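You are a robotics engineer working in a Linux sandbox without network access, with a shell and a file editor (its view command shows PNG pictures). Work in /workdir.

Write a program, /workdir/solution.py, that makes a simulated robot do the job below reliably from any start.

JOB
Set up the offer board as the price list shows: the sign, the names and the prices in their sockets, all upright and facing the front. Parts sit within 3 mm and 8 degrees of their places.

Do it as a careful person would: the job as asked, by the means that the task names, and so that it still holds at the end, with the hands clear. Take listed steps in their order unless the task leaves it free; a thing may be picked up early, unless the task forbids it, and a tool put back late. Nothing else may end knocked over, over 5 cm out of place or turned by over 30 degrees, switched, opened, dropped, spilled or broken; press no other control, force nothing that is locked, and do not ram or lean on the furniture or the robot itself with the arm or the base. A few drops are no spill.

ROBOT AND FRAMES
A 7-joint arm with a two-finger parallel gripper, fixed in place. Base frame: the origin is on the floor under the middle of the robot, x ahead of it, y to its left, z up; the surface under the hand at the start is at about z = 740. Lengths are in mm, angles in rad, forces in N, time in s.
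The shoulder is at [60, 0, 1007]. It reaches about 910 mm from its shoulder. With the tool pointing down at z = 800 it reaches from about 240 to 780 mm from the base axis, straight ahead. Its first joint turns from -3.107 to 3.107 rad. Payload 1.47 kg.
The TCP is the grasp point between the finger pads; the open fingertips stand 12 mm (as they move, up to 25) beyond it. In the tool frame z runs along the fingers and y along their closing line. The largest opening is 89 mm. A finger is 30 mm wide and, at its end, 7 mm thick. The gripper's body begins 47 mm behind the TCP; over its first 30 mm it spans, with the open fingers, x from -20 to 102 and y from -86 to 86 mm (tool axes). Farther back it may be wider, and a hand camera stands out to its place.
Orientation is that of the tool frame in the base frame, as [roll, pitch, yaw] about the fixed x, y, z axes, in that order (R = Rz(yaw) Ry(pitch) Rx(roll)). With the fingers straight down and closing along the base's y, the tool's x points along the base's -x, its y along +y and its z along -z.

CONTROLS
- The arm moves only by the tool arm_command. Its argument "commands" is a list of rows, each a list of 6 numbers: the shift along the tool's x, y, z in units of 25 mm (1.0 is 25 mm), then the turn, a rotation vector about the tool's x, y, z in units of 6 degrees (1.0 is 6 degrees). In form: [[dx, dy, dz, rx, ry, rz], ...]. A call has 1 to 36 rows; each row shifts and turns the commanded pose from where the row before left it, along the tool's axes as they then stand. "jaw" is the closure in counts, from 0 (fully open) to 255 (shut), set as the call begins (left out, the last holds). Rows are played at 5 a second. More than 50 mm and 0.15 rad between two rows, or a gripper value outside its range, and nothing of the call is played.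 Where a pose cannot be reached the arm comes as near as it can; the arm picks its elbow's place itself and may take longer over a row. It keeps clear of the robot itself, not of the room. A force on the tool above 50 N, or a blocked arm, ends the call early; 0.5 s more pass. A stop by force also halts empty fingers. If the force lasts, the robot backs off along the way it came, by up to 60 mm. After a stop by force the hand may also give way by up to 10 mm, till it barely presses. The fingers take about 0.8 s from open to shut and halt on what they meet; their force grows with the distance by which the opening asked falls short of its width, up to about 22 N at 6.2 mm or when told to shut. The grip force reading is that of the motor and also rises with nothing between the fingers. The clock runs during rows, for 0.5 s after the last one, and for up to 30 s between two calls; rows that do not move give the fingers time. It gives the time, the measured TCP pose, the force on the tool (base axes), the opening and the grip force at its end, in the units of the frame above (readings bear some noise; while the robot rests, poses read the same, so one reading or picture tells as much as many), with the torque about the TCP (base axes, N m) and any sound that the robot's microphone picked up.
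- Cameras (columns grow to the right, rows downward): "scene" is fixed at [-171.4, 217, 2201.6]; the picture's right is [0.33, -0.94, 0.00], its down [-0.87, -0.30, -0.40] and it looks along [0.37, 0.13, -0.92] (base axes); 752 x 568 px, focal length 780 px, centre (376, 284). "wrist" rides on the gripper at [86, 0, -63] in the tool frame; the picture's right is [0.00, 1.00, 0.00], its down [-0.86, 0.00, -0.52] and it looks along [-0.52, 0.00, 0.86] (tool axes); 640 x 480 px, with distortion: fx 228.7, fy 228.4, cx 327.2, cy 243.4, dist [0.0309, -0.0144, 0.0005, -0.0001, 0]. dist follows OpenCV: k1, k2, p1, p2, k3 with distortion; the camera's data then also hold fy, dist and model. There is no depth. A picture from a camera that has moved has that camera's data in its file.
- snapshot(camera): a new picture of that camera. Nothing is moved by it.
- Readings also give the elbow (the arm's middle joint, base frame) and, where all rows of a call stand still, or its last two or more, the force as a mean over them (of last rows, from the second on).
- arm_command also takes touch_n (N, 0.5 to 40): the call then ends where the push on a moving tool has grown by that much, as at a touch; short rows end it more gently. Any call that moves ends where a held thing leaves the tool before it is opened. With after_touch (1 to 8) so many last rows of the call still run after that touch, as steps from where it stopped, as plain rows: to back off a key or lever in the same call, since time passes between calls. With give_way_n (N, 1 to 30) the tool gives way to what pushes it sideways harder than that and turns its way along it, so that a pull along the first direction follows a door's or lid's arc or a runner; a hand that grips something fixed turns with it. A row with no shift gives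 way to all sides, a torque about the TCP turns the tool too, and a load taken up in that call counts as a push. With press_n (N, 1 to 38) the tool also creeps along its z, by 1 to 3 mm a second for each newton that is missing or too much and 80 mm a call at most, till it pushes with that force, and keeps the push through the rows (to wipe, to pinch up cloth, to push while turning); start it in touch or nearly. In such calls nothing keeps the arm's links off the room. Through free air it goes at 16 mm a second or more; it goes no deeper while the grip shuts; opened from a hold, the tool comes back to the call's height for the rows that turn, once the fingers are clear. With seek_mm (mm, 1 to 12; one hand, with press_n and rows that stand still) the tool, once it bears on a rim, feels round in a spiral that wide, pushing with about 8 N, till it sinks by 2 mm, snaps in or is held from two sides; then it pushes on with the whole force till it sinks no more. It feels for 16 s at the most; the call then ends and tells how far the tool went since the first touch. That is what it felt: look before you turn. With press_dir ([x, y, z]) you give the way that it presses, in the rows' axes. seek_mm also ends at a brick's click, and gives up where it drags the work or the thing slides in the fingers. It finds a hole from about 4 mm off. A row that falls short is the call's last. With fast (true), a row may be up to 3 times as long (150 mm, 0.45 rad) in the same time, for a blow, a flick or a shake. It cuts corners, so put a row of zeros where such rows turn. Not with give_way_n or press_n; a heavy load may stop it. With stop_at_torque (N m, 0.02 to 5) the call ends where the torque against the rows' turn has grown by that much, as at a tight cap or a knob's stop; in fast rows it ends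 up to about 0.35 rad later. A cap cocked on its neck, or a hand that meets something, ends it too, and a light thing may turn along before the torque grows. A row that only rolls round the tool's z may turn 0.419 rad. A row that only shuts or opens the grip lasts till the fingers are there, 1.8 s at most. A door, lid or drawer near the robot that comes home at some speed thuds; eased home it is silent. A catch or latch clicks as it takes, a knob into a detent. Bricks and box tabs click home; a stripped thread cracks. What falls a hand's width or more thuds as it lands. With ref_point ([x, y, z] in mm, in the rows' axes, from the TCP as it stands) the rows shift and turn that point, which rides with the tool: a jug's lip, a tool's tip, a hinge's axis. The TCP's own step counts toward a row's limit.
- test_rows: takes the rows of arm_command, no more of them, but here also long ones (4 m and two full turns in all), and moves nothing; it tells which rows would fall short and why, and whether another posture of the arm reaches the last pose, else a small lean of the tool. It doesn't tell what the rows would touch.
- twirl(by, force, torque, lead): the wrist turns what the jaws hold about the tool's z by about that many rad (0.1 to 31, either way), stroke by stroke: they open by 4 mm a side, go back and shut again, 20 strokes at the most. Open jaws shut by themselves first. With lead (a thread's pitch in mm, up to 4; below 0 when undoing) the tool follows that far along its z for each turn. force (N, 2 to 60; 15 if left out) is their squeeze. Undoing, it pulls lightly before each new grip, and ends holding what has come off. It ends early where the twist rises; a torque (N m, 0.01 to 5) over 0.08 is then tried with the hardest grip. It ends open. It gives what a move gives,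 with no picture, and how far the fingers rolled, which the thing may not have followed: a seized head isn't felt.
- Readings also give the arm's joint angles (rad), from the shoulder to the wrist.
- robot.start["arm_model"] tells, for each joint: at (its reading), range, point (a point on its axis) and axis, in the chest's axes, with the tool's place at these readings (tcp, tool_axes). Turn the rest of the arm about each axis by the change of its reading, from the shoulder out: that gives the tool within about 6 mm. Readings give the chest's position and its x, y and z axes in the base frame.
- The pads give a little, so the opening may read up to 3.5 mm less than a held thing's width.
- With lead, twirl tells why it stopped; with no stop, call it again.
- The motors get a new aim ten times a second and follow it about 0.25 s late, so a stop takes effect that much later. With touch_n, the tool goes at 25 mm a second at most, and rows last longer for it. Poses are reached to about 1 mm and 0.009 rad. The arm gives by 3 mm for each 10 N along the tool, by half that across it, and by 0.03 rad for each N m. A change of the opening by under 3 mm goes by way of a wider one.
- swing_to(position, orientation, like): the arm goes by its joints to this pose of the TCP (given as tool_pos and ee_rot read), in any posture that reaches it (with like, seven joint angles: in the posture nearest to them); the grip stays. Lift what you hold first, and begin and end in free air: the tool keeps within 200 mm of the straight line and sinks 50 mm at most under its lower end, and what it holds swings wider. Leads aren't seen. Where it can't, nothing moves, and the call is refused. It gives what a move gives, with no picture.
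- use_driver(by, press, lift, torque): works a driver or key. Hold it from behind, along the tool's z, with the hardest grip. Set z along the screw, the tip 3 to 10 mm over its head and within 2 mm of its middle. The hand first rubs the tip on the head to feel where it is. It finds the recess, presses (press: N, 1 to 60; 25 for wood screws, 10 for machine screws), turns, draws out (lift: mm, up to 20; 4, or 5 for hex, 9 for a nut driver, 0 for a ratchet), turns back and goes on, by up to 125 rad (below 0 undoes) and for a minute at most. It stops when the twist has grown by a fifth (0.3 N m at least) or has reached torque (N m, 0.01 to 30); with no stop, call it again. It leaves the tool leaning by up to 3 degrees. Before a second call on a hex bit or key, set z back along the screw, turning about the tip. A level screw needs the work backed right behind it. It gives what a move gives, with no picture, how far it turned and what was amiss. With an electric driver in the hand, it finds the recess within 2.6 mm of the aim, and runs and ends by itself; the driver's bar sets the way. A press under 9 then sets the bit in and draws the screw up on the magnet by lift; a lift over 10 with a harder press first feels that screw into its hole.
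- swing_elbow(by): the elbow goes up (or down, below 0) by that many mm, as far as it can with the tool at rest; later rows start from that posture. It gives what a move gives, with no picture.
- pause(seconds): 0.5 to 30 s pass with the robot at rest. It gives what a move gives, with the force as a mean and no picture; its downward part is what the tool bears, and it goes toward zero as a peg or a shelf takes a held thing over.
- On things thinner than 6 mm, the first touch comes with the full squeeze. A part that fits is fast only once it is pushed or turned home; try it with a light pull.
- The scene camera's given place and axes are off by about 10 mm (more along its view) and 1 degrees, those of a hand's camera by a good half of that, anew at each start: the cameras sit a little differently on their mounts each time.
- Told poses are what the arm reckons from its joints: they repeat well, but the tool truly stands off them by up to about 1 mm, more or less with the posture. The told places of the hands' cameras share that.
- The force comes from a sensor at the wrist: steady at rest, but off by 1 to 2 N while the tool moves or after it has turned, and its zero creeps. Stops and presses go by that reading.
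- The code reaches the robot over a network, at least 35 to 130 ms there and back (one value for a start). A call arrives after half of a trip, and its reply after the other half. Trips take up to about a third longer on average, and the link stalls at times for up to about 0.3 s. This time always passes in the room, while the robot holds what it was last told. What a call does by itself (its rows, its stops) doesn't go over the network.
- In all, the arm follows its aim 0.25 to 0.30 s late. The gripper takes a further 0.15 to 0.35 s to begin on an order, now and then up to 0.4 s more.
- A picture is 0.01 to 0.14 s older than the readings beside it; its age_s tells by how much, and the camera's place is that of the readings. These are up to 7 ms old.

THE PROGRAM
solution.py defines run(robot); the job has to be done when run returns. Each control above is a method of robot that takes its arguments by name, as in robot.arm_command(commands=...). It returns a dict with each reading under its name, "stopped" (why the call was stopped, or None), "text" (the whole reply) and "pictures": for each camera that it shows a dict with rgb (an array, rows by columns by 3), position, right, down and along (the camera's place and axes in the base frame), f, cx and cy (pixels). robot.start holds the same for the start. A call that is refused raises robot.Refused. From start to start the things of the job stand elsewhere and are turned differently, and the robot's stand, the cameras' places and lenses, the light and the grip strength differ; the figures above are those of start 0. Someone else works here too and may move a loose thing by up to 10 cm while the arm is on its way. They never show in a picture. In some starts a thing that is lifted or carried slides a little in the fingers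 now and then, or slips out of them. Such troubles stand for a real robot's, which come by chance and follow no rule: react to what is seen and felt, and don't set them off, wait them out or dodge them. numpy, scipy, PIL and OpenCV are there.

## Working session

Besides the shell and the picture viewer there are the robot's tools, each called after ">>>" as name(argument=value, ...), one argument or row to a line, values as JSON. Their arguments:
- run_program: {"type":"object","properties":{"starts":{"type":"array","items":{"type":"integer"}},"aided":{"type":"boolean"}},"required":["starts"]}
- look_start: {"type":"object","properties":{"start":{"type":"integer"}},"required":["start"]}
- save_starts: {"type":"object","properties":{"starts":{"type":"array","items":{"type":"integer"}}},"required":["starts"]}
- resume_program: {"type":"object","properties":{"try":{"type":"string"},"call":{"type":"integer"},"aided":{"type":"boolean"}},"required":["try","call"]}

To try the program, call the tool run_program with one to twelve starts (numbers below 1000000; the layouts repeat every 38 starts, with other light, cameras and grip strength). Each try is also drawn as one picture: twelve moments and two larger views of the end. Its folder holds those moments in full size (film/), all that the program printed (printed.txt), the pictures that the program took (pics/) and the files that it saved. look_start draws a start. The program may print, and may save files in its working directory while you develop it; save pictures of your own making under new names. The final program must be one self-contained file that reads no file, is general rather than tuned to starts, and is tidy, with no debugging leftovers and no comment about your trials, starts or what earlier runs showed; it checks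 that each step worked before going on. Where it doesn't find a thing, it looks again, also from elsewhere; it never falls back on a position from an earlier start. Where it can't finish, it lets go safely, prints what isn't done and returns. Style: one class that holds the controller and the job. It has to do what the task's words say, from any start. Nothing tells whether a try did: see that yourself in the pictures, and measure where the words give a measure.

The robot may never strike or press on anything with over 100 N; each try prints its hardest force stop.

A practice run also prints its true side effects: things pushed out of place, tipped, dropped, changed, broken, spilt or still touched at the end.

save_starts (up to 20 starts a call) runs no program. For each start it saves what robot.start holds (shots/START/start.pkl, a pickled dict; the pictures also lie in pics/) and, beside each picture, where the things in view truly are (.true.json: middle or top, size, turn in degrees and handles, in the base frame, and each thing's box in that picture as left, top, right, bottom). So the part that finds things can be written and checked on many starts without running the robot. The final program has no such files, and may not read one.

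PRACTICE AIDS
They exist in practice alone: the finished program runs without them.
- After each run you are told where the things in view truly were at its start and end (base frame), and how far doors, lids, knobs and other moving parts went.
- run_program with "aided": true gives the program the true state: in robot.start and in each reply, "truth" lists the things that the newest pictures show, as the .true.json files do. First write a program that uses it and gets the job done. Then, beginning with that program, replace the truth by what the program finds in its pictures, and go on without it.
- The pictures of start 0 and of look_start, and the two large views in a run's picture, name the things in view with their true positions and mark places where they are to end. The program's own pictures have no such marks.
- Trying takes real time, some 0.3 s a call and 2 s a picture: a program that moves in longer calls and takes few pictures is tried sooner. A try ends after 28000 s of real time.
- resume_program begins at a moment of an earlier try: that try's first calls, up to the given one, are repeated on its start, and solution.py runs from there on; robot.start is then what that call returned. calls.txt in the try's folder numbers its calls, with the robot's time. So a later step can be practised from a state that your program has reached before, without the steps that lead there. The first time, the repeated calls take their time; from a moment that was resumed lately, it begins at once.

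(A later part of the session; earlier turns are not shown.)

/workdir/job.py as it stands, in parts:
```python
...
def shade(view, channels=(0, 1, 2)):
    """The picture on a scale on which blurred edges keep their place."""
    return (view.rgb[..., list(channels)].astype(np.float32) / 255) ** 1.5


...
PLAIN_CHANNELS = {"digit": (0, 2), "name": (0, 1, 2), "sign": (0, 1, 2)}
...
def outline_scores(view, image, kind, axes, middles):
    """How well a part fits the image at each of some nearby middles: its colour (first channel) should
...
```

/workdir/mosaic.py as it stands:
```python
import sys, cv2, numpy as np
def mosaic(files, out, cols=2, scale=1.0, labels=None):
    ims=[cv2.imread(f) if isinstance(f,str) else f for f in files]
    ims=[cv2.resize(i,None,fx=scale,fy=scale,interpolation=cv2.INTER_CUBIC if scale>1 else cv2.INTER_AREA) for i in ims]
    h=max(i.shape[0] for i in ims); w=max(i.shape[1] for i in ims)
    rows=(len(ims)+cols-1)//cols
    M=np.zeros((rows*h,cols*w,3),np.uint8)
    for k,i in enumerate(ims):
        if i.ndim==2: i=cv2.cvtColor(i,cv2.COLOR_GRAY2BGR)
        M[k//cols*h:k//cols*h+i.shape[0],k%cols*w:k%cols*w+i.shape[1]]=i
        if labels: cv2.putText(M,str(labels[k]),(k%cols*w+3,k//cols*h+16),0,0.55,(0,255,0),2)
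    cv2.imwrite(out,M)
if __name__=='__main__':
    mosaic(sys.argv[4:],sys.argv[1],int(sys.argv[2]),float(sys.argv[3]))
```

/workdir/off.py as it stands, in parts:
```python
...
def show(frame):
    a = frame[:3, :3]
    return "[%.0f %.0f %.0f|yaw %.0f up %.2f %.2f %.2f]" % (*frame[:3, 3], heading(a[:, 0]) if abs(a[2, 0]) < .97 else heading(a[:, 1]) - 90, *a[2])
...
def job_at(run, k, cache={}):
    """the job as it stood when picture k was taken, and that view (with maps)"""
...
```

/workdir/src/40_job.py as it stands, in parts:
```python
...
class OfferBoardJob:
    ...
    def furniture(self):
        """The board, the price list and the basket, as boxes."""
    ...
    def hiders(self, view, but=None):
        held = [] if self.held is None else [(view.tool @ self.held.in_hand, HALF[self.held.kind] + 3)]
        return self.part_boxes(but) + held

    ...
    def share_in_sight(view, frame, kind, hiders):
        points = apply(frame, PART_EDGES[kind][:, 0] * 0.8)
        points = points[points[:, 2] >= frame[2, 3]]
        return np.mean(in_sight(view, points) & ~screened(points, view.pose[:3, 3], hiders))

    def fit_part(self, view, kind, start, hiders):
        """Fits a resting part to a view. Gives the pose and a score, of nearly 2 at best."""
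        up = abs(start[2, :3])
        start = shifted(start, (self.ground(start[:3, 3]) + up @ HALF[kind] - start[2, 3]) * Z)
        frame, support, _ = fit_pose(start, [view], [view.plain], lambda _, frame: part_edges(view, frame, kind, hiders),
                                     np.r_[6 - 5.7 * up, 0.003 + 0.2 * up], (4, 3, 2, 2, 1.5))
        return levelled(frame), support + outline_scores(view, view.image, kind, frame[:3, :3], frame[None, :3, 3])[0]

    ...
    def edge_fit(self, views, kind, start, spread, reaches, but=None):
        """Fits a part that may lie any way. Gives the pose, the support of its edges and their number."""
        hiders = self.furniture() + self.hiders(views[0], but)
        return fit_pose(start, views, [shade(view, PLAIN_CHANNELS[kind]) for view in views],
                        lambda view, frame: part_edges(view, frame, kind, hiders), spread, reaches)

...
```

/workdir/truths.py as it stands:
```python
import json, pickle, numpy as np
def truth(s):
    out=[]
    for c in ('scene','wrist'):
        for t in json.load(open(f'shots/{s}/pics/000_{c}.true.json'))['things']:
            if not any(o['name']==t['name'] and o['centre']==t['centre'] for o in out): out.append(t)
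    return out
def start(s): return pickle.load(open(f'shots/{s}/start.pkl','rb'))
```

```bash
cd /workdir && sed -n 830,1145p src/40_job.py
```

```text
    # ------------------------------------------------------------ handling a part

    def approach(self, part, socket, move):
        """Brings the open hand near a part and gives the move as planned anew from a look there, or None."""
        for _ in range(3):
            station, label = backed(move.tool, 70), part.label
            wide = clearance(station[None], hand_boxes(70), self.obstacles())[0] > 6
            self.set_opening(max(move.opening, 70) if wide else move.opening)
            if sum(apart(self.tool, station)) > 25:
                self.travel(station)
            else:
                self.move(station, station)
            self.look()
            move = self.plan(part, socket) if part.label == label and any(part is other for other in self.parts) else None
            if move is None or sum(apart(self.tool, backed(move.tool, 70))) < 25:
                break
        return move

    def pick(self, part, move):
        station = backed(move.tool, 70)
        if sum(apart(self.tool, station)) > 25:
            self.travel(station)
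        self.set_opening(move.opening)
        self.move(backed(move.tool, 55))
        self.misses.append(move.tool)
        if self.move(move.tool, stride=5, touch_n=6) and apart(self.tool, move.tool)[0] > 2.5:
            self.move(station, stride=15)
            raise RuntimeError("the fingers met something on the way to the part")
        self.set_opening(0)
        self.forget(part)
        self.log("picked", self.reading["grip_width"], move.width)  # DEV
        excess = self.reading["grip_width"] - move.width
        if not -5 < excess < (11 if move.socket is None else 2):
            self.lose(part)
            self.set_opening(move.opening)
            self.move(station, stride=15)
            raise RuntimeError("the part is not between the pads")
        self.misses.clear()
        part.in_hand = np.linalg.inv(move.grip) if excess < 2 else np.linalg.inv(self.tool) @ part.pose
        part.width, self.held = move.width, part
        part.propped, part.socket, part.looks = False, None, 0
        self.move(shifted(self.tool, 25 * Z), stride=12)

    def check_hold(self, view):
        """Measures how the part lies in the fingers: it may have slid down or turned between the pads."""
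        part, image = self.held, shade(view, PLAIN_CHANNELS[self.held.kind])
        closing, pads = abs(part.in_hand[1, :3]), pose(15 * Z)
        fingers = [(frame, half - 0.8) for frame, half in hand_boxes(max(part.width, view.opening) + 1, view.tool)[:10]]
        bare = Record(**{**vars(view), "valid": view.framed})
        spread = np.r_[1 - 0.85 * closing, 0.002 + HALF[part.kind].max() / 2500 * closing]
        best = 0.5
        for slide, angle in itertools.product((0, 3, 6, 10, 15, 21, 28), (0, -8, 8, -18, 18)):
            turned = pads @ pose(axes=turn(Y, angle)) @ np.linalg.inv(pads) @ part.in_hand
            start = view.tool @ shifted(turned, -slide * view.tool[2, :3] * (1, 0, 1))
            frame, support, count = fit_pose(start, [bare], [image], lambda _, frame: held_edges(bare, frame, part.kind, fingers),
                                             spread, (4, 3, 2, 1.5))
            merit = support - 0.003 * slide - 0.2 * (angle != 0) / (1 + (part.kind != "digit"))
            if merit > best and count > 12:
                best, in_hand = merit, np.linalg.inv(view.tool) @ frame
        if best > 0.5:
            self.log("  hold", round(best, 2), (in_hand - part.in_hand)[:3, 3], round(apart(in_hand, part.in_hand)[1], 1))  # DEV
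            part.in_hand = in_hand
        else:  # DEV
            self.log("  hold UNSEEN")  # DEV

    def holding(self, frame, rise=0.0):
        """The tool's pose that holds the part so far above a pose."""
        return shifted(frame, rise * Z) @ np.linalg.inv(self.held.in_hand)

    def height_over(self, target):
        return (self.tool @ self.held.in_hand - target)[2, 3]

    def line_up(self, socket):
        """Holds the part above its socket. Gives its pose when seated, as the last picture shows the board."""
        for _ in range(4):
            self.travel(self.holding(self.socket_pose(socket), 70), descend=False)
            view = self.look()
            self.check_hold(view)
            if view.board is None:
                view = self.overview()
                self.travel(self.holding(self.socket_pose(socket), 70), descend=False)
            seat = self.socket_pose(socket, view.board)
            if not self.fits(self.holding(seat)[None], np.array([self.held.width + 4]), self.obstacles(), 0)[0]:
                raise RuntimeError("the part cannot be set in as it is held")
            self.log("  line up", step_between(self.tool, self.holding(seat)) * [1, 1, 1, 57, 57, 57])  # DEV
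            if np.linalg.norm((self.holding(seat) - self.tool)[:2, 3]) < 40:
                return seat
        raise RuntimeError("the part could not be lined up with its socket")

    def lower(self, target, rim):
        """Lowers the held part onto a target by touch."""
        self.move(self.holding(target, max(self.height_over(target), rim + 22)), stride=20)
        if not self.move(self.holding(target, rim + 5), stride=5, touch_n=5):
            self.move(self.holding(target, -5), stride=2.5, touch_n=7)
        self.log("  lowered", round(self.height_over(target), 1), step_between(self.holding(target), self.tool)[:2])  # DEV

    def probe(self, socket, seat):
        """Where the part bears on the rim, looks again and feels for the opening round about. Tells whether it went in."""
        depth, view = SOCKETS[socket][4], self.look(kinds=())
        self.check_hold(view)
        if apart(seat, self.socket_pose(socket))[0] > 5:
            return False
        seat, tried = self.socket_pose(socket, view.board), [self.tool]
        for x, y in PROBES:
            aim = seat @ pose((x, y, 0))
            if not SEATED < self.height_over(seat) < depth + 5:
                break
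            if all(np.linalg.norm((self.holding(aim) - tool)[:2, 3]) > 0.8 for tool in tried):
                self.move(shifted(self.tool, 3 * Z), self.holding(aim, depth + 3), self.holding(aim, depth + 3))
                self.move(self.holding(aim, -5), stride=2.5, touch_n=7)
                self.log("  probed", x, y, round(self.height_over(seat), 1))  # DEV
        return self.height_over(seat) <= SEATED

    def release(self):
        part, self.held = self.held, None
        part.pose, part.distance = levelled(self.tool @ part.in_hand), 300
        self.parts.append(part)
        self.set_opening(max(part.width, self.reading["grip_width"]) + 8)
        self.move(backed(self.tool, 30), backed(self.tool, 70), stride=15)
        return part

    def insert(self, socket):
        """Sets the held part into its socket, lets go and looks whether it sits there."""
        for _ in range(2):
            seat = self.line_up(socket)
            self.lower(seat, SOCKETS[socket][4])
            if self.height_over(seat) < 2 or self.probe(socket, seat):
                part = self.release()
                self.seat(part, socket)
                if (self.shows(self.look(), part) or 0) < 0.87:
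                    self.doubt(part)
                return
            self.move(shifted(self.tool, 15 * Z), stride=12)
        self.strays += [(kind, seat[:3, 3]) for kind in ("name", "digit")]
        raise RuntimeError("the part does not go into its socket")

    def seat(self, part, socket):
        part.socket, part.pose, part.propped = socket, self.socket_pose(socket), False

    def in_place(self, frame, socket):
        corners = CORNERS * HALF[SOCKETS[socket][0]]
        return abs(apply(frame, corners) - apply(self.socket_pose(socket), corners)).max() < SEATED

    def doubt(self, part):
        """Finds out afresh how a part lies that was thought to be seated."""
        self.forget(part)
        self.set_opening(max(self.opening, 40))
        found = self.pinpoint(part.kind, part.pose[:3, 3])
        if found is None:
            self.lose(part)
        elif found.label is None and any(self.in_place(found.pose @ flip, part.socket) for flip in FLIPS):
            self.forget(found)
            self.parts.append(part)

    def stand_down(self, target):
        """Stands the held part on the table or in a tray. If it does not land as expected, it is looked for anew."""
        self.travel(self.holding(target, 25), descend=False)
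        self.check_hold(self.look())
        self.lower(target, 0)
        landed = abs(self.height_over(target)) < 5
        part = self.release()
        if not landed:
            self.lose(part)

    def put_down(self):
        """Stands the held part on a free place, whichever way up the grip allows."""
        part = self.held
        for axes in RESTS:
            for stop in self.stops(part, axes, self.tool[:3, 3]):
                if self.fits(self.holding(stop)[None], np.array([part.width + 8]), self.obstacles())[0]:
                    return self.stand_down(stop)
        raise RuntimeError("there is no place to put the part down")

    def carry(self, part, socket):
        """Makes the next move with a part. Tells whether there is one."""
        move = self.plan(part, socket)
        if move is None:
            return False
        move = self.approach(part, socket, move)
        if move is not None:
            self.log("move", self.show(move.tool), "open", round(move.opening), "to", move.socket,  # DEV
                     self.show(move.target) if move.socket is None else "", "grip", move.grip[:3, 3])  # DEV
            self.pick(part, move)
            if move.socket is None:
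                self.stand_down(move.target)
            else:
                self.insert(socket)
        return True

    def push(self, part, slide):
        """Slides a part with the shut fingers, as far as it goes easily. Tells whether they can get at it."""
        stroke = self.stroke(part, slide)
        if stroke is None:
            return False
        first, last = stroke
        self.log("PUSH", slide @ self.board[:3, :3], self.show(first))  # DEV
        self.set_opening(0)
        self.travel(shifted(first, 70 * Z))
        self.misses.append(first)
        if not self.move(first, stride=5, touch_n=5):
            self.move(last, stride=4, touch_n=4)
        self.log("  pushed to", apart(self.tool, last)[0])  # DEV
        part.pose = shifted(part.pose, (self.tool - first)[:3, 3] * (1, 1, 0))
        self.lose(part)
        back = shifted(self.tool, -3 * unit(slide))
        self.move(back, shifted(back, 70 * Z), stride=15)
        return True

    def loosen(self, part):
        """Makes room round a part that the fingers cannot take: slides it along or takes a neighbour away."""
        slides, costs = self.slides(part), all_grips(part.kind).costs + self.resting_costs(part.kind, part.pose)
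        self.log("LOOSEN", len(slides))  # DEV
        for slide in slides:
            if next(self.takes(part, shifted(part.pose, slide), costs), None) and self.push(part, slide):
                return
        others = [other for other in self.parts if other is not part and other.label in self.wanted]
        gaps = [clearance(other.pose[None], [(np.eye(4), HALF[other.kind])], [(part.pose, HALF[part.kind])])[0] for other in others]
        if any(self.carry(others[index], None) for index in np.argsort(gaps) if gaps[index] < 25):
            return
        part.stuck = not any(self.push(part, slide) for slide in reversed(slides))

    def serve(self, socket):
        """Makes one move towards filling a socket."""
        part = self.find(SOCKETS[socket][0], self.wanted[socket])
        self.log("serve", socket, part.label, self.show(part.pose))  # DEV
        homes = [home for home in (socket, *range(len(SOCKETS))) if self.wanted[home] == part.label and not self.seated(home)]
        for home in homes:
            if self.in_place(part.pose, home):
                return self.seat(part, home)
        others = self.part_boxes(part) + peg_boxes(self.board)
        homes = [home for home in homes if clearance(self.socket_pose(home)[None], [(np.eye(4), HALF[part.kind])], others)[0] > 0]
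        if not self.carry(part, homes[0] if homes else None):
            self.loosen(part)

    def recover(self):
        """After a mishap: rises, puts down what is still held, and looks at what lies below."""
        below = np.r_[self.tool[:2, 3], self.table_z]
        if self.held is None:
            self.set_opening(max(self.opening, 12))
        self.move(shifted(self.tool, 30 * Z), stride=15)
        if self.held is not None:
            self.put_down()
        elif not self.strays:
            self.look_at(below, Z, 300)

    def fill(self, socket):
        """Works at a socket till it is filled, and tells whether it is."""
        for _ in range(15):
            try:
                if self.held is not None:
                    self.put_down()
                self.serve(socket)
            except LookupError as trouble:
                self.log("NOT FOUND", traceback.format_exc()[-300:])  # DEV
                print(f"'{self.wanted[socket]}': {trouble}")
                break
            except Exception as mishap:
                print(f"'{self.wanted[socket]}': {mishap}")
                self.log("MISHAP", mishap, self.show(self.tool), "" if type(mishap) is RuntimeError else traceback.format_exc())  # DEV
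                with contextlib.suppress(RuntimeError, self.robot.Refused):
                    self.recover()
            if self.seated(socket):
                return True
        return False

    def fill_all(self):
        """Fills the sockets from the lowest step up, also those that had to be emptied again on the way."""
        failed = []
        for _ in range(3 * len(SOCKETS)):
            socket = next((socket for socket in range(len(SOCKETS)) if not self.seated(socket) and socket not in failed), None)
            if socket is not None and not self.fill(socket):
                failed.append(socket)

    def inspect(self):
        """Looks the board over from the front; a part that does not show in its socket is looked at closely."""
        self.set_opening(OPEN)
        self.overview()
        views = []
        for part in [part for part in self.parts if part.socket is not None]:
            oblique = [view for view in views if unit((view.pose - part.pose)[:3, 3])[2] < 0.94]
            if not any((self.shows(view, part) or 0) > 0.8 for view in oblique):
                views.append(self.look_at(part.pose[:3, 3], self.board[:3, :3] @ (0, -0.6, 1), 230))
                if (self.shows(views[-1], part) or 0) < 0.75:
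                    self.doubt(part)

    def let_go(self):
        """Leaves the hand empty and well above the table."""
        with contextlib.suppress(RuntimeError, self.robot.Refused):
            if self.held is not None:
                self.put_down()
        with contextlib.suppress(RuntimeError, self.robot.Refused):
            if self.held is not None:
                self.move(shifted(self.tool, (self.table_z - self.tool[2, 3]) * Z), stride=5, touch_n=5)
                self.release()
            self.move(shifted(self.tool, max(self.table_z + 230 - self.tool[2, 3], 0) * Z), stride=20)

    def run(self):
        sockets = range(len(SOCKETS))
        try:
            self.survey()
            for _ in range(3):
                self.fill_all()
                self.inspect()
                if all(map(self.seated, sockets)):
                    break
        except Exception as mishap:
            self.log("FATAL", traceback.format_exc())  # DEV
            print(f"The job cannot go on: {mishap}")
        self.let_go()
        missing = [self.wanted[socket] or f"socket {socket + 1}" for socket in sockets if not self.seated(socket)]
        print(f"Not done: {', '.join(missing)}" if missing else "The offer board is set up.")


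def run(robot):
    OfferBoardJob(robot).run()
```

```bash
cd /workdir && cat src/00_head.py src/30_grips.py src/24_parts.py off.py
```

```text
"""Sets up the offer board as the price list shows.

The hand camera is calibrated on the board, reads the list and finds the parts. Each part is then
stood upright if need be, carried to its socket, lined up by sight and set in by touch.
Lengths are in mm. A pose is a 4 x 4 matrix; a thing's own frame has its front towards -y.
"""
import base64
import contextlib
import functools
import itertools
from types import SimpleNamespace as Record

import cv2
import numpy as np
from scipy.optimize import least_squares
from scipy.spatial.transform import Rotation

TABLE_Z = 740.0
SHOULDER = np.array([60.0, 0, 1007])
MAST = np.array([-105.0, 110])
CAMERA = np.array([86.0, 0, -63])
OPEN = 88.8
SKEWS = ((0,), (-15, 15, -28, 28), (-40, 40))
STRETCHED, FOLDED, TWISTED = 0.55, 2.8, 1.5
TRAY_FLOOR, TRAY_RIM = 4.0, 12.0
HALF = {"digit": np.array([13.0, 9, 18]), "name": np.array([44.0, 9, 18]), "sign": np.array([80.0, 7, 28])}
NAMES = ("SOY SAUCE", "OYSTER SAUCE", "SUGAR", "VINEGAR")
LABELS = {"digit": tuple("0123456789"), "name": NAMES, "sign": ("SPECIAL OFFER",)}

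# The board: its steps as (front, back, height), and its sockets as (kind, x, y, rim height, depth),
# row by row from the lowest step, the sign's last.
BOARD_HALF_WIDTH = 130.0
STEPS = ((-101, -43, 15.7), (-43, 15, 47.8), (15, 73, 79.9), (73, 101, 116.0))
SOCKETS = tuple((kind, x, front + 20, top, 7.0) for front, _, top in STEPS[:3]
                for kind, x in (("name", -74), ("digit", 12), ("digit", 64), ("digit", 104))
                ) + (("sign", 0, 87, 116.0, 10.0),)
PEGS = tuple((38, front + 13, top + 3.5) for front, _, top in STEPS[:3])
PLAY, CHAMFER = 0.6, 1.8
SEATED = 3.0
PROBES = 1.7 * np.array([(0, 0), (1, 0), (-1, 0), (0, 1), (0, -1), (1, 1), (-1, -1), (1, -1), (-1, 1)])
ROUNDING = 0.3

# The price list leans back on its stand. Its fields as (x, y, half width, half height), from the middle of its foot.
SHEET_LEAN, SHEET_HALF_WIDTH, SHEET_HEIGHT = 30.0, 210.0, 300.0
FIELDS = tuple((x, y, half, 26.0) for y in (76.6, 132.8, 188.6)
               for x, half in ((-95.3, 83.0), (26.4, 22.5), (98.4, 22.5), (153.4, 22.5)))
TRAYS = {"grey": (125.0, 105.0), "green": (100.0, 140.0)}
BASKET = (148.0, 215.0, 85.0)

X, Y, Z = np.eye(3)
UPRIGHT, FLAT, ON_END = np.eye(3), np.array([X, -Z, Y]), np.array([Z, Y, -X])
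RESTS = (UPRIGHT, ON_END, ON_END.T, FLAT.T, FLAT)
FLIPS = tuple(np.diag(signs) for signs in ((1.0, 1, 1, 1), (1.0, -1, -1, 1), (-1.0, 1, -1, 1), (-1.0, -1, 1, 1)))

# Where the lettering stands on a face or a field of the list: its greatest width and height and how far above
# the middle, then the same and the strength of a bar (the underline, or the Chinese name).
LAYOUTS = {("digit", "top"): (20, 11.8, 1.9, (13, 2, -6.7, 1.0)), ("digit", "front"): (22, 23.5, 4, None),
           ("name", "top"): (75.1, 11.45, 0, None), ("name", "front"): (74.8, 9.75, -3.45, (27, 12.5, 9.4, 0.6)),
           ("sign", "front"): (138.5, 25.5, 6, None),
           ("digit", "list"): (40, 40.5, 0, None), ("name", "list"): (143.5, 24, 0, None)}
PRINTED = 18.0
CORNERS = np.array(list(itertools.product((-1.0, 1.0), repeat=3)))


# ---------------------------------------------------------------- ways to hold a part

@functools.lru_cache(None)
def all_grips(kind):
    """Poses of the tool in a part's frame, the width between the pads, and a cost that is low for a firm grip."""
    half, poses, widths, costs = HALF[kind], [], [], []
    for axis in np.flatnonzero(half < 30):
        width, first, second = 2 * half[axis], np.eye(3)[axis - 1], np.eye(3)[axis - 2]
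        steps = [np.unique(np.r_[0, [way * (h - inset) for inset in (-5.5, -3.5, 0, 3, 7, 11, 15, 28, 50) if inset < h for way in (-1, 1)]])
                 for h in half[[axis - 1, axis - 2]]]
        middles = grid(*steps) @ [first, second]
        pad = grid(np.linspace(-13, 13, 7), [0], np.linspace(-13, 9, 7))
        for side, angle in itertools.product((-1, 1), range(0, 360, 10)):
            closing = side * np.eye(3)[axis]
            axes = np.array([np.cross(closing, first), closing, first]).T @ turn(Y, angle)
            overlap = (abs(middles[:, None] + pad @ axes.T) < half).all(2).mean(1)
            tools = pose(middles - (fingertip(width) - 10) * axes[:, 2], axes)
            keep = (overlap > 0.22) & (clearance(tools, hand_boxes(width)[10:], [(np.eye(4), half)]) > 4)
            poses.append(tools[keep])
            widths.append(np.full(keep.sum(), width))
            costs.append(2 * np.maximum(0.65 - overlap[keep], 0) + np.linalg.norm(middles[keep] * (1, 1, 0.3), axis=1) / 30)
    return Record(poses=np.concatenate(poses), widths=np.concatenate(widths), costs=np.concatenate(costs))


def grip_costs(kind, frame, floor):
    """What each grip costs at a part that rests on a floor: infinite if the fingers cannot come at it that way."""
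    grips = all_grips(kind)
    tools = frame @ grips.poses
    tilt = np.degrees(np.arctan2(tools[:, 2, 0], -tools[:, 2, 2]))
    room = tools[:, 2, 3] + fingertip(grips.widths) * tools[:, 2, 2] - 15 * abs(tools[:, 2, 0]) - floor
    cost = abs(tilt) / 40 + np.maximum(6 - room, 0) / 6
    return np.where((abs(tools[:, 2, 1]) < 0.6) & (tilt > -62) & (tilt < 72) & (room > 2.5), cost, np.inf)


def backed(tools, distance):
    """The poses from which the hand comes to the given ones: partly from behind, partly from above."""
    return shifted(tools, distance * unit(Z - tools[..., :3, 2]))


def new_part(kind, frame):
    """What is known of a part. It is propped if it does not rest flat on the table or in a tray."""
    return Record(kind=kind, pose=frame, label=None, votes=np.zeros((4, len(LABELS[kind]))), score=0.0, distance=np.inf,
                  looks=0, propped=False, stuck=False, socket=None)


def part_edge_table(half):
    """Rows of (point, direction, normals of the two faces that meet there)."""
    rows = []
    for axis, first, second in itertools.product(range(3), (-1, 1), (-1, 1)):
        along, normals = np.eye(3)[axis], np.eye(3)[[axis - 1, axis - 2]] * [[first], [second]]
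        for place in np.linspace(-1, 1, int(np.sqrt(half[axis]) * 1.4) + 1) * (half[axis] - 2.5):
            rows.append([along * place + normals.sum(0) * (half - ROUNDING), along, *normals])
    return np.array(rows)


PART_EDGES = {kind: part_edge_table(half) for kind, half in HALF.items()}
PLAIN_CHANNELS = {"digit": (0, 2), "name": (0, 1, 2), "sign": (0, 1, 2)}


def part_edges(view, frame, kind, hiders):
    """A part's edges in sight. The white top of a name is brighter than all round it."""
    points, along, normals = PART_EDGES[kind][:, 0], PART_EDGES[kind][:, 1], PART_EDGES[kind][:, 2:]
    eye, world = view.pose[:3, 3], apply(frame, points)
    facing = np.einsum("nij,nj->ni", normals, unit((eye - world) @ frame[:3, :3]))
    keep = (facing.max(1) > 0.03) & in_sight(view, world) & ~screened(world + 6 * unit(eye - world), eye, hiders, 1.5)
    rise = normals @ frame[2, :3]
    on_top = (rise.max(1) > 0.9) & (kind == "name")
    outward = np.where(on_top[:, None], normals[np.arange(len(points)), rise.argmin(1)], normals.sum(1))
    return placed_edges(frame, points, along, outward, -1 * on_top, keep)


def outline_scores(view, image, kind, axes, middles):
    """How well a part fits the image at each of some nearby middles: its colour (first channel) should
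    end at its outline, and its top should be brighter (second channel) than all round it."""
    points, along, normals = (PART_EDGES[kind][:, k] @ axes.T for k in (0, 1, slice(2, 4)))
    way = view.pose[:3, 3] - middles.mean(0)
    facing = np.einsum("nij,nj->ni", normals, way - points)
    rim, top = facing[:, 0] * facing[:, 1] < 0, normals[..., 2].max(1) > normals[..., 2].max() - 0.01
    across = unit(np.cross(along, way - points)) * max(2.0, np.linalg.norm(way) / 130)
    outward = np.where(top[:, None], normals.sum(1) * (1, 1, 0), normals.sum(1))
    across *= np.sign(np.sum(across * outward, 1))[:, None]
    inside, outside = (sample(image, project(view, middles[:, None] + (points + side * across)[rim | top])) for side in (-1, 1))
    rim, top = rim[rim | top], top[rim | top]
    colour = (inside[:, rim, 0].mean(1) + inside[:, top, 0].mean(1)) / 2 - outside[:, rim, 0].mean(1)
    return 0.6 * colour + np.clip(inside - outside, -0.4, 0.4)[:, top, 1].mean(1)


def search_part(view, image, kind, pixels, ground):
    """The likeliest pose for each way of resting, of a part whose middle shows at one of the pixels."""
    found = []
    for rest in (UPRIGHT, FLAT, ON_END):
        height = ground + abs(rest[2]) @ HALF[kind]
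        cells = np.unique(np.round(on_level(view, pixels, height)[:, :2] / 3), axis=0) * 3
        middles = np.c_[cells, np.full(len(cells), height)][::1 + len(cells) // 600]
        step = 120 / (abs(rest[0]) @ HALF[kind]) ** 0.9
        turns = turn(Z, np.arange(0, 180, step)) @ rest
        scores = np.array([outline_scores(view, image, kind, axes, middles) for axes in turns])
        i, j = np.unravel_index(scores.argmax(), scores.shape)
        found.append(pose(middles[j], turns[i]))
    return found


def silhouette_scores(frames, kind, views, images):
    """For poses of a part, the images' sum over its silhouettes, as a share of their usual area."""
    half, total = HALF[kind], 0
    counts = np.ceil(np.sqrt(half) * 1.1).astype(int)
    for view, image in zip(views, images):
        way = np.einsum("nij,ni->nj", frames[:, :3, :3], unit(view.pose[:3, 3] - frames[:, :3, 3]))
        for axis in range(3):
            face = grid(*([1] if k == axis else (np.arange(n) + 0.5) * 2 / n - 1 for k, n in enumerate(counts))) * half
            points = frames[:, None, :3, 3] + (face * np.sign(way)[:, None]) @ np.swapaxes(frames[:, :3, :3], 1, 2)
            total = total + sample(image, project(view, points)).mean(1) * abs(way[:, axis]) / half[axis]
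    return total / (len(views) * np.sum(0.5 / half))


def search_silhouettes(kind, views, images, middle):
    """Poses near a point, turned any way, whose silhouettes best fill the images' positive parts."""
    chance = np.random.default_rng(0)
    spread = 8 + HALF[kind][0] / 5
    frames = pose(middle + chance.normal(0, spread, (20000, 3)), Rotation.from_quat(chance.normal(size=(20000, 4))).as_matrix())
    frames = frames[np.argsort(-silhouette_scores(frames, kind, views, images))[:60]]
    levers = np.sqrt(np.sum(HALF[kind] ** 2) - HALF[kind] ** 2)
    for size in np.geomspace(5, 0.8, 10):
        steps = chance.normal(0, size, (60 * 60, 6)) * (np.arange(60 * 60) % 60 > 0)[:, None]
        tries = np.repeat(frames, 60, 0) @ pose(steps[:, :3], Rotation.from_rotvec(1.5 * steps[:, 3:] / levers).as_matrix())
        scores = silhouette_scores(tries, kind, views, images).reshape(60, 60)
        frames = tries[np.arange(60) * 60 + scores.argmax(1)]
    found = []
    for frame in frames[np.argsort(-scores.max(1))]:
        if all(differences(frame @ np.array(FLIPS), other).min() > 8 for other in found):
            found.append(frame)
    return found[:12]


def face_points(face, half_width, half_height, spacing=0.5):
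    """A table of points on a face, laid out as it is read."""
    columns, rows = (np.arange(spacing / 2 - half, half, spacing) for half in (half_width, half_height))
    return apply(face, np.stack(np.meshgrid(columns, -rows, [0.0]), -1)[:, :, 0])


@functools.lru_cache(None)
def artwork(label, layout, half_width, half_height):
    """The print of a face at two cells to the mm."""
    rows, columns, packed = GLYPHS[label]
    bits = np.unpackbits(np.frombuffer(base64.b85decode(packed), np.uint8))[:rows * columns].reshape(rows, columns)
    width, height, rise, bar = layout
    x, y, _ = np.moveaxis(face_points(np.eye(4), half_width, half_height), 2, 0)
    scale = max(columns / width, rows / height)
    art = sample(bits, np.dstack([x * scale + (columns - 1) / 2, (rise - y) * scale + (rows - 1) / 2]))
    if bar:
        art[(abs(x) < bar[0] / 2) & (abs(y - bar[2]) < bar[1] / 2)] = bar[3]
    return art


def ink(view, points, kind):
    """How much print there is at a table of points on one face."""
    red, green, _ = np.moveaxis(sample(view.rgb, project(view, points), cv2.INTER_CUBIC) + 4, 2, 0)
    if kind == "name":
        return 1 - green / np.percentile(green, 85, axis=1)[:, None]
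    return green / red if kind == "sign" else 1 - green / red


def fineness(view, face):
    """Pixels per mm of a face's width and of its height, or below 0 if it is turned away."""
    middle, right, up = project(view, apply(face, [(0, 0, 0), X, Y]))
    right, up = right - middle, up - middle
    return (right[1] * up[0] - right[0] * up[1]) / (np.linalg.norm([up, right], axis=1) + 1e-9)


def read_face(view, face, half_width, half_height, kind, place, hiders=()):
    """For each label of the kind, the evidence that the face bears it rather than nothing."""
    layout, votes = LAYOUTS.get((kind, place)), np.zeros(len(LABELS[kind]))
    fine, corners = fineness(view, face), apply(face, grid((-0.8, 0, 0.8), (-0.8, 0, 0.8), [1]) * (half_width, half_height, 2))
    if layout is None or not in_sight(view, corners).all() or screened(corners, view.pose[:3, 3], hiders).any():
        return votes
    weight = ramp(fine[1] * layout[1], 4, 11) * ramp(fine[0], 0.15, 0.35)
    if weight == 0:
        return votes
    border = 4 if kind != "digit" or place == "list" else 2
    seen = ink(view, face_points(face, half_width, half_height)[border:-border, border:-border], kind)
    seen = cv2.GaussianBlur(np.float32(seen), (0, 0), 0.8)
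    for index, label in enumerate(LABELS[kind]):
        blur = np.hypot(1.5 / fine, 0.8)
        art = cv2.GaussianBlur(artwork(label, layout, half_width, half_height), (0, 0), sigmaX=blur[0], sigmaY=blur[1])
        shared = cv2.matchTemplate(art, seen, cv2.TM_CCOEFF).max() / seen.size
        spread = art[border:-border, border:-border].var()
        gain = np.clip(shared / spread, 0.12, 1.2)
        misfit = max(seen.var() - 2 * gain * shared + gain ** 2 * spread, 0)
        votes[index] = weight * np.log((seen.var() + 4e-4) / (misfit + 4e-4))
    return votes


def read_part(view, frame, kind, hiders):
    """The evidence for each label (columns) and for each way that the part may be flipped (rows)."""
    x, y, z = HALF[kind]
    return np.array([read_face(view, frame @ flip @ pose(z * Z), x, y, kind, "top", hiders) +
                     read_face(view, frame @ flip @ pose(-y * Y, FLAT), x, PRINTED, kind, "front", hiders) for flip in FLIPS])


def held_edges(view, frame, kind, fingers):
    """The edges of a part in the fingers."""
    points, along, normals = PART_EDGES[kind][:, 0], PART_EDGES[kind][:, 1], PART_EDGES[kind][:, 2:]
    eye, world = view.pose[:3, 3], apply(frame, points)
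    facing = np.einsum("nij,nj->ni", normals, unit((eye - world) @ frame[:3, :3]))
    keep = (facing.max(1) > 0.03) & in_sight(view, world) & ~screened(world, eye, fingers)
    return placed_edges(frame, points, along, normals.sum(1), np.zeros(len(points)), keep)
import glob, pickle, time, sys, types, json
import numpy as np
np.set_printoptions(precision=2,suppress=True,linewidth=200)
src=''.join(open(f).read() for f in sorted(glob.glob('/workdir/src/*.py')))
open('/workdir/job.py','w').write(src)
from job import *
import job, traceback; job.traceback=traceback
from truths import *
from mosaic import mosaic
def show(frame):
    a = frame[:3, :3]
    return "[%.0f %.0f %.0f|yaw %.0f up %.2f %.2f %.2f]" % (*frame[:3, 3], heading(a[:, 0]) if abs(a[2, 0]) < .97 else heading(a[:, 1]) - 90, *a[2])
OfferBoardJob.show=staticmethod(show); OfferBoardJob.log=lambda s,*a: print(*a) if getattr(s,'verbose',0) else None
OfferBoardJob.keep_state=lambda s: None
def tool_of(r): return pose(r['tool_pos'],Rotation.from_euler('xyz',r['ee_rot']).as_matrix())
def load(st,run='005'):
    L=pickle.load(open(f'/workdir/runs/{run}_start{st}/log.pkl','rb'))
    J=OfferBoardJob(types.SimpleNamespace(start=start(st%38)))
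    for t,r,s in L:
        if 'wrist' not in s['pictures'] or r is None: continue
        v=make_view(s['pictures']['wrist'],tool_of(r),r['grip_width']); v.tag=t; v.truth=s.get('truth'); J.aim_view(v); J.views.append(v)
    J.wood=wood_tint(J.views[1])
    for v in J.views: v.wood=wood_tint(v,J.wood)
    return J
def true_board(v):
    t=[t for t in v.truth if t['name']=='offer board'][0]; return np.array([*t['centre'][:2],t['yaw']])
def xyy(b): return np.array([b[0,3],b[1,3],heading(b[:3,0])])
SETS=(25,22,6,19,7,18,14,3)
ALL=SETS+(13,15,21,28,32,37)
def loadc(st):
    J=load(st,"005" if st in SETS else "006"); J.mount,J.board,J.table_z=pickle.load(open(f'/workdir/tmp/cal{st}.pkl','rb')); J.calibrated=True
    for v in J.views: J.aim_view(v)
    return J
WORD=dict(zip('zero one two three four five six seven eight nine'.split(),'0123456789'))
def true_parts(st,v=None):
    """upright parts etc. from the union of start truth and the view's truth"""
    T=list(v.truth) if v is not None else []
    out=[]
    for t in T:
        n=t['name']
        if 'block' in n or 'sign' in n:
            kind='sign' if 'sign' in n else 'name' if 'name' in n else 'digit'
            label='SPECIAL OFFER' if kind=='sign' else n.replace(' name block','').upper() if kind=='name' else WORD[n.split()[1]]
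            out.append(Record(kind=kind,label=label,tilt=t['tilt'],pose=level_pose(*t['centre'],t['yaw']),raw=t))
    return out
def true_thing(v,name):
    for t in v.truth:
        if t['name']==name: return t
def draw_box(im,v,frame,half,col,scale=1,org=(0,0)):
    P=(project(v,apply(frame,CORNERS*half))-org+.5)*scale-.5
    for i in range(8):
        for b in (1,2,4):
            if not i&b: cv2.line(im,tuple(np.round(P[i]*16).clip(-1e6,1e6).astype(int)),tuple(np.round(P[i|b]*16).clip(-1e6,1e6).astype(int)),col,1,cv2.LINE_AA,4)
def crop(v,point,r=40,scale=4,img=None):
    c=project(v,np.array(point)).round().astype(int)-r
    src=v.rgb[...,::-1] if img is None else cv2.cvtColor((img*255).clip(0,255).astype(np.uint8),cv2.COLOR_GRAY2BGR)
    im=cv2.warpAffine(np.ascontiguousarray(src),np.float32([[1,0,-c[0]],[0,1,-c[1]]]),(2*r,2*r))
    return cv2.resize(im,None,fx=scale,fy=scale,interpolation=cv2.INTER_CUBIC),c
def replay_views(run):
    st,calls=pickle.load(open(f'/workdir/runs/{run}/calls.pkl','rb')); r=st; V=[None]
    for i,(name,k,rep) in enumerate(calls):
        if 'tool_pos' in rep: r=rep
        if name=='snapshot':
            p=dict(list(rep['pictures'].values())[0]); p['rgb']=cv2.imdecode(p['rgb'],1)
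            v=make_view(p,tool_of(r),r['grip_width']); v.truth=rep.get('truth'); v.call=i+1; v.reading=r; V.append(v)
    return st,calls,V
def gam(v,g=.75): return (255*(v.rgb[...,::-1]/255.)**g).astype(np.uint8)
class Replay:
    class Refused(Exception): pass
    def __init__(s, run):
        s.start, s.calls = pickle.load(open(f'/workdir/runs/{run}/calls.pkl','rb')); s.i = 0
    def __getattr__(s, name):
        def call(**k):
            n, kk, r = s.calls[s.i]; s.i += 1
            assert n == name, (n, name, s.i)
            if name == 'snapshot':
                r = {**r, 'pictures': {c: {**p, 'rgb': cv2.imdecode(p['rgb'], 1)} for c, p in r['pictures'].items()}}
            return r
        return call
def job_at(run, k, cache={}):
    """the job as it stood when picture k was taken, and that view (with maps)"""
    if run not in cache:
        cache.clear(); cache[run]=replay_views(run)+(pickle.load(open(f'/workdir/runs/{run}/states.pkl','rb')),)
    st,calls,V,S=cache[run]
    import copy
    J=OfferBoardJob(types.SimpleNamespace(start=st)); vars(J).update(copy.deepcopy(S[k])); v=copy.copy(V[k]); J.reading=v.reading; J.aim_view(v)
    if J.wood is not None: v.maps=colours(v,wood_tint(v,J.wood))
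    return J,v
def states(run): return pickle.load(open(f'/workdir/runs/{run}/states.pkl','rb'))
```

```bash
cd /workdir && sed -n 1,400p runs/018_start19/log.txt | awk '/OYSTER/{f=1} f' | cut -c1-200 | sed -n 1,140p; cat t14.py t39.py pv.py
```

```text
serve 4 OYSTER SAUCE [100 741 750|yaw 45 up 0.00 -1.00 0.00]
-- picture 33 call 154 t 349.1
move [92 734 773|yaw -135 up -0.64 0.00 -0.77] open 44 to None [224 414 785|yaw 68 up -1.00 0.00 0.00] grip [ -9.2 -23.4   0. ]
picked 0.0 36.0
MISHAP the part is not between the pads [75 717 838|yaw -135 up -0.64 -0.00 -0.77] 
-- picture 34 call 165 t 369.9
  new name None [40 674 750|yaw 45 up -0.00 -1.00 -0.00] 1.71 332
examine name [40 674 750|yaw 45 up -0.00 -1.00 -0.00] 1
-- picture 35 call 168 t 373.5
  new name VINEGAR [127 625 763|yaw -51 up 0.00 -0.00 1.00] 1.64 271
serve 4 OYSTER SAUCE [40 674 750|yaw 45 up -0.00 -1.00 -0.00]
-- picture 36 call 172 t 380.2
move [10 649 775|yaw 16 up 0.50 -0.00 -0.87] open 79 to None [224 414 785|yaw 68 up -1.00 0.00 0.00] grip [-40.1 -24.8   0. ]
picked 40.7 36.0
STOPPED arm_command stopped in row 3: the held thing left the tool; the commanded pose is now the measured one
MISHAP the part slipped out of the fingers [11 648 795|yaw 17 up 0.50 0.00 -0.87] 
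-- picture 37 call 182 t 396.0
  new name None [43 679 750|yaw 35 up -0.00 -1.00 0.00] 1.91 325
-- picture 38 call 185 t 399.3
  board 0.93 133 [ 0.1  1.3 -1.1  0.2 -0.  -0. ]
-- picture 39 call 188 t 405.7
  board 0.94 202 [-1.5  3.1 -1.2 -0.   0.  -0. ]
-- picture 40 call 191 t 409.0
  board 0.94 151 [ 0.1  0.9 -0.4  0.1 -0.  -0.2]
  pinpoint name [134 629 762|yaw -52 up -0.00 0.01 1.00] 0.99 -0.03
examine name [43 679 750|yaw 35 up -0.00 -1.00 0.00] 1
-- picture 41 call 194 t 416.5
serve 4 OYSTER SAUCE [43 679 750|yaw 35 up 0.00 -1.00 -0.00]
-- picture 42 call 198 t 421.3
move [7 654 770|yaw 35 up -0.00 0.00 -1.00] open 44 to None [224 414 750|yaw 68 up 0.00 -1.00 0.00] grip [-44.  -20.3   0. ]
picked 36.1 36.0
-- picture 43 call 206 t 434.8
  hold 0.9 [ 0.6 -0.  -0.3] 0.4
  lowered 0.4 [ 0.2 -0.6]
serve 4 OYSTER SAUCE [224 414 750|yaw 68 up 0.00 -1.00 0.00]
-- picture 44 call 215 t 452.0
move [228 422 773|yaw 68 up -0.64 0.00 -0.77] open 54 to None [224 414 785|yaw 68 up 1.00 0.00 0.00] grip [  9.2 -23.4   0. ]
picked 36.1 36.0
-- picture 45 call 223 t 468.1
  hold 0.85 [0.9 0.3 1.4] 0.4
  lowered 0.6 [-0.2  0. ]
serve 4 OYSTER SAUCE [225 413 785|yaw 68 up 1.00 0.00 0.00]
-- picture 46 call 232 t 484.7
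  board 0.94 177 [-1.4  0.1 -0.1  0.2  0.2 -0. ]
  gone name OYSTER SAUCE [225 413 785|yaw 68 up 1.00 0.00 0.00]
-- picture 47 call 236 t 489.1
  board 0.99 352 [-0.1 -0.1  0.6  0.1  0.1  0. ]
  new name None [224 413 785|yaw 68 up -1.00 -0.00 0.00] 1.96 286
examine name [224 413 785|yaw 68 up -1.00 -0.00 0.00] 1
-- picture 48 call 239 t 493.8
  board 0.76 57 [ 0.1 -0.3 -0.1 -0.   0.   0.2]
examine name [225 414 785|yaw 68 up 1.00 0.00 0.00] 2
-- picture 49 call 242 t 498.3
examine name [225 413 785|yaw 70 up 1.00 0.00 -0.00] 3
-- picture 50 call 245 t 502.7
  board 0.97 145 [-1.8  0.2 -0.5  0.2 -0.1 -0.2]
serve 4 OYSTER SAUCE [224 412 785|yaw 68 up 1.00 0.00 -0.00]
-- picture 51 call 249 t 509.1
  gone name OYSTER SAUCE [224 412 785|yaw 68 up 1.00 0.00 -0.00]
-- picture 52 call 253 t 513.6
  board 0.95 86 [-0.6 -0.1 -0.5  0.1  0.1 -0.1]
  new name None [224 413 785|yaw 68 up -1.00 -0.00 0.00] 1.96 285
examine name [224 413 785|yaw 68 up -1.00 -0.00 0.00] 1
-- picture 53 call 256 t 517.4
examine name [225 414 785|yaw 68 up 1.00 0.00 0.00] 2
-- picture 54 call 259 t 522.2
examine name [225 413 785|yaw 69 up 1.00 0.00 -0.00] 3
-- picture 55 call 262 t 526.7
  board 0.97 155 [-1.6 -0.  -0.3  0.2 -0.1 -0.2]
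serve 4 OYSTER SAUCE [224 413 785|yaw 68 up 1.00 0.00 -0.00]
-- picture 56 call 266 t 533.4
  gone name OYSTER SAUCE [224 413 785|yaw 68 up 1.00 0.00 -0.00]
-- picture 57 call 270 t 537.8
  board 0.96 88 [-0.3 -0.2 -0.4  0.1  0.1 -0.1]
  new name None [224 413 785|yaw 68 up -1.00 -0.00 0.00] 1.96 286
examine name [224 413 785|yaw 68 up -1.00 -0.00 0.00] 1
-- picture 58 call 273 t 541.7
examine name [225 413 785|yaw 68 up 1.00 0.00 0.00] 2
-- picture 59 call 276 t 546.5
examine name [225 413 785|yaw 70 up 1.00 0.00 0.00] 3
-- picture 60 call 279 t 551.0
  board 0.96 155 [-1.7  0.1 -0.3  0.2 -0.1 -0.2]
serve 4 OYSTER SAUCE [224 413 785|yaw 68 up 1.00 0.00 -0.00]
-- picture 61 call 283 t 558.5
  gone name OYSTER SAUCE [224 413 785|yaw 68 up 1.00 0.00 -0.00]
-- picture 62 call 287 t 563.2
  board 0.95 81 [-0.7 -0.2 -0.6  0.1  0.1 -0.1]
  new name None [224 413 785|yaw 69 up -1.00 -0.00 0.00] 1.96 285
examine name [224 413 785|yaw 69 up -1.00 -0.00 0.00] 1
-- picture 63 call 290 t 567.1
examine name [225 414 785|yaw 68 up 1.00 0.00 0.00] 2
-- picture 64 call 293 t 571.6
examine name [225 413 785|yaw 70 up 1.00 0.00 -0.00] 3
-- picture 65 call 296 t 576.3
  board 0.96 150 [-1.7 -0.2 -0.4  0.2 -0.1 -0.2]
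serve 4 OYSTER SAUCE [224 413 785|yaw 68 up 1.00 0.00 -0.00]
-- picture 66 call 300 t 583.6
  gone name OYSTER SAUCE [224 413 785|yaw 68 up 1.00 0.00 -0.00]
-- picture 67 call 304 t 588.5
  board 0.95 87 [-0.5 -0.2 -0.4  0.1  0.1 -0.1]
  new name None [224 413 785|yaw 68 up -1.00 -0.00 0.00] 1.96 285
examine name [224 413 785|yaw 68 up -1.00 -0.00 0.00] 1
-- picture 68 call 307 t 592.3
examine name [225 414 785|yaw 68 up 1.00 0.00 0.00] 2
-- picture 69 call 310 t 596.8
examine name [225 413 785|yaw 70 up 1.00 0.00 -0.00] 3
-- picture 70 call 313 t 601.5
  board 0.97 159 [-1.6 -0.  -0.2  0.2 -0.  -0.2]
serve 4 OYSTER SAUCE [224 413 785|yaw 68 up 1.00 0.00 -0.00]
-- picture 71 call 317 t 609.0
move [225 413 799|yaw -21 up -0.00 0.00 -1.00] open 54 to None [224 414 785|yaw 68 up 1.00 0.00 0.00] grip [14.3 -0.   0. ]
picked 36.1 36.0
-- picture 72 call 325 t 622.4
  hold 0.82 [-0.2 -0.1 -0.7] 0.5
  lowered 0.2 [ 0.4 -0.8]
serve 4 OYSTER SAUCE [225 414 785|yaw 68 up 1.00 0.00 0.00]
-- picture 73 call 333 t 636.8
move [225 414 799|yaw -22 up -0.00 -0.00 -1.00] open 54 to None [224 414 785|yaw 68 up 1.00 0.00 0.00] grip [14.3 -0.   0. ]
picked 36.1 36.0
-- picture 74 call 341 t 649.7
  hold 0.87 [-0.9 -0.1  0.4] 0.2
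  lowered -0.3 [ 0.1 -0.7]
serve 4 OYSTER SAUCE [225 414 784|yaw 68 up 1.00 0.00 0.00]
-- picture 75 call 349 t 663.7
  gone name OYSTER SAUCE [225 414 784|yaw 68 up 1.00 0.00 0.00]
-- picture 76 call 353 t 669.0
  board 0.96 90 [-0.5 -0.3 -0.5  0.1  0.1 -0.1]
  new name None [224 414 785|yaw 68 up -1.00 -0.00 0.00] 1.96 286
examine name [224 414 785|yaw 68 up -1.00 -0.00 0.00] 1
-- picture 77 call 356 t 672.9
examine name [225 414 785|yaw 68 up 1.00 -0.00 0.00] 2
-- picture 78 call 359 t 677.5
examine name [225 413 785|yaw 69 up 1.00 0.00 -0.00] 3
-- picture 79 call 362 t 682.1
  board 0.97 152 [-1.6  0.2 -0.3  0.2 -0.1 -0.2]
serve 4 OYSTER SAUCE [224 413 785|yaw 68 up 1.00 0.00 -0.00]
-- picture 80 call 366 t 689.9
  gone name OYSTER SAUCE [224 413 785|yaw 68 up 1.00 0.00 -0.00]
-- picture 81 call 370 t 694.9
  board 0.95 84 [-0.6 -0.2 -0.6  0.1  0.1 -0.1]
from off import *
WANT=['SUGAR','3','6','0','OYSTER SAUCE','5','8','0','SOY SAUCE','7','9','5','SPECIAL OFFER']
def tilt(t): return round(np.degrees(np.arctan2(t[2,0],-t[2,2])))
t=time.time(); print([len(all_grips(k).costs) for k in HALF],time.time()-t)
for st in ALL:
    J=OfferBoardJob(types.SimpleNamespace(start=start(st))); J.mount,J.board,J.table_z=pickle.load(open(f'/workdir/tmp/cal{st}.pkl','rb'))
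    J.parts,J.stand,J.basket,J.trays=pickle.load(open(f'tmp/world{st}.pkl','rb')); out=[]; t0=time.time()
    for p in J.parts: p.propped=False
    for s,w in enumerate(WANT):
        c=[p for p in J.parts if p.label==w and p.socket is None] or [p for p in J.parts if p.label is None and p.kind==SOCKETS[s][0] and p.score>1.3]
        if not c: out.append(w+':none'); continue
        p=c[0]; o=w[:3]+':'
        for k in range(4):
            m=J.plan(p,s)
            if m is None: o+='FAIL'+show(p.pose); break
            sk=wrapped(heading(m.tool[:3,1])-heading((p.pose@m.grip)[:3,1]))
            o+=f'({tilt(m.tool)},{tilt(m.target@m.grip)}'+(f' w{m.width:.0f}' if m.width>20 else '')+(f' sk{sk:.0f}' if abs(sk)>1 else '')+(' tight' if m.opening<m.width+10 else '')+')'; p.pose=m.target
            if m.socket is not None: p.socket=s; break
        if not o.endswith(':(0,0)'): out.append(o)
    print(st,round(time.time()-t0,1),' '.join(out))
from off import *
def why(J,p):
    g=all_grips(p.kind); c=J.resting_costs(p.kind,p.pose); ok=np.flatnonzero(np.isfinite(c)); tools=p.pose@g.poses[ok]; W=g.widths[ok]
    ob=J.obstacles(p); tilt=np.degrees(np.arctan2(tools[:,2,0],-tools[:,2,2])).round()
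    hand=np.ones(len(ok),bool)
    for w in np.unique(W):
        for way in (tools,backed(tools,30),shifted(tools,30*Z),backed(tools,70)): hand[W==w]&=clearance(way[W==w],hand_boxes(w+8),ob)>2
    ik=np.all([J.inverse(w)[1] for w in (tools,backed(tools,70),shifted(tools,70*Z))],0)
    limb=np.all([J.reachable(w,ob)[0] for w in (tools,backed(tools,70),shifted(tools,70*Z))],0)
    el=J.inverse(tools)[0][:,3]
    out=np.round(np.sum(tools[:,:2,2]*unit((p.pose[:3,3]-SHOULDER)[:2]),1),2)
    print(show(p.pose),'radius',np.linalg.norm((p.pose[:3,3]-SHOULDER)[:2]).round(),'in board',show(np.linalg.inv(J.board)@p.pose))
    for w in np.unique(W):
        for t in np.unique(tilt):
            m=(W==w)&(tilt==t)&(out>0)
            if m.any(): print('  w',w,'tilt',t,'n',m.sum(),'hand',(m&hand).sum(),'ik',(m&ik).sum(),'limb',(m&limb).sum(),'all',(m&hand&limb).sum(),'elbow',el[m].max().round(2))
for a in sys.argv[1:]:
    run,k,l=a.split(':'); J,v=job_at(run,int(k)); why(J,[p for p in J.parts if p.label==l and p.socket is None][0])
from off import *
run=sys.argv[1]; st,calls,V=replay_views(run); ks=[int(a) for a in sys.argv[2:]]
mosaic([gam(V[k]) for k in ks],'tmp/a.png',min(3,len(ks)) if len(ks)!=4 else 2,1.0 if len(ks)>4 or len(ks)==3 else 1.3,ks)
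```

```bash
cd /workdir && python pv.py 018_start19 46 47 51 71 && cat > t40.py <<'EOF'
from off import *
for k in (46,51,56,71,73,75):
    J,v=job_at('018_start19',k); J.verbose=1
    p=[p for p in J.parts if p.label=='OYSTER SAUCE'][0]; kind='name'
    v.image = cv2.GaussianBlur(np.dstack([getattr(v.maps, kind), v.maps.bright]), (0, 0), 1.0)
    v.plain = shade(v, PLAIN_CHANNELS[kind]); hid=J.furniture()+J.hiders(v,p)
    f,s=J.fit_part(v,kind,p.pose,hid)
    print(k,show(v.tool),'share',J.share_in_sight(v,p.pose,kind,hid),'score',s,show(f),'outline',outline_scores(v,v.image,kind,f[:3,:3],f[None,:3,3]), 'edge',J.edge_fit([v],kind,p.pose,(1,1,.2,.002,.002,.02),(3,2,1.5),p)[1:])
EOF
python t40.py
```

```text
46 [225 413 869|yaw 158 up -0.00 0.00 -1.00] share 1.0 score 1.258935175861867 [223 413 785|yaw 69 up 1.00 -0.00 -0.00] outline [0.35] edge (np.float64(0.9055946167546384), 48)
51 [224 413 869|yaw -21 up 0.00 0.01 -1.00] share 1.0 score 1.262681956909391 [225 413 785|yaw 69 up 1.00 0.00 0.00] outline [0.33] edge (np.float64(0.9447363399378927), 48)
56 [224 412 869|yaw -22 up 0.00 -0.00 -1.00] share 1.0 score 1.2636107383635866 [225 413 785|yaw 68 up 1.00 0.00 0.00] outline [0.34] edge (np.float64(0.9181765982358009), 48)
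71 [224 413 869|yaw -22 up 0.00 0.00 -1.00] share 1.0 score 1.3242318436710372 [225 413 785|yaw 69 up 1.00 0.00 0.00] outline [0.36] edge (np.float64(0.9685943884154161), 48)
73 [226 414 869|yaw -22 up 0.00 -0.00 -1.00] share 1.0 score 1.3179814691344895 [225 414 785|yaw 68 up 1.00 0.00 -0.00] outline [0.34] edge (np.float64(0.9780463961263498), 48)
75 [225 414 868|yaw -22 up 0.00 0.00 -1.00] share 1.0 score 1.2744634013669272 [225 414 785|yaw 68 up 1.00 0.00 0.00] outline [0.34] edge (np.float64(0.938525945656845), 48)
```

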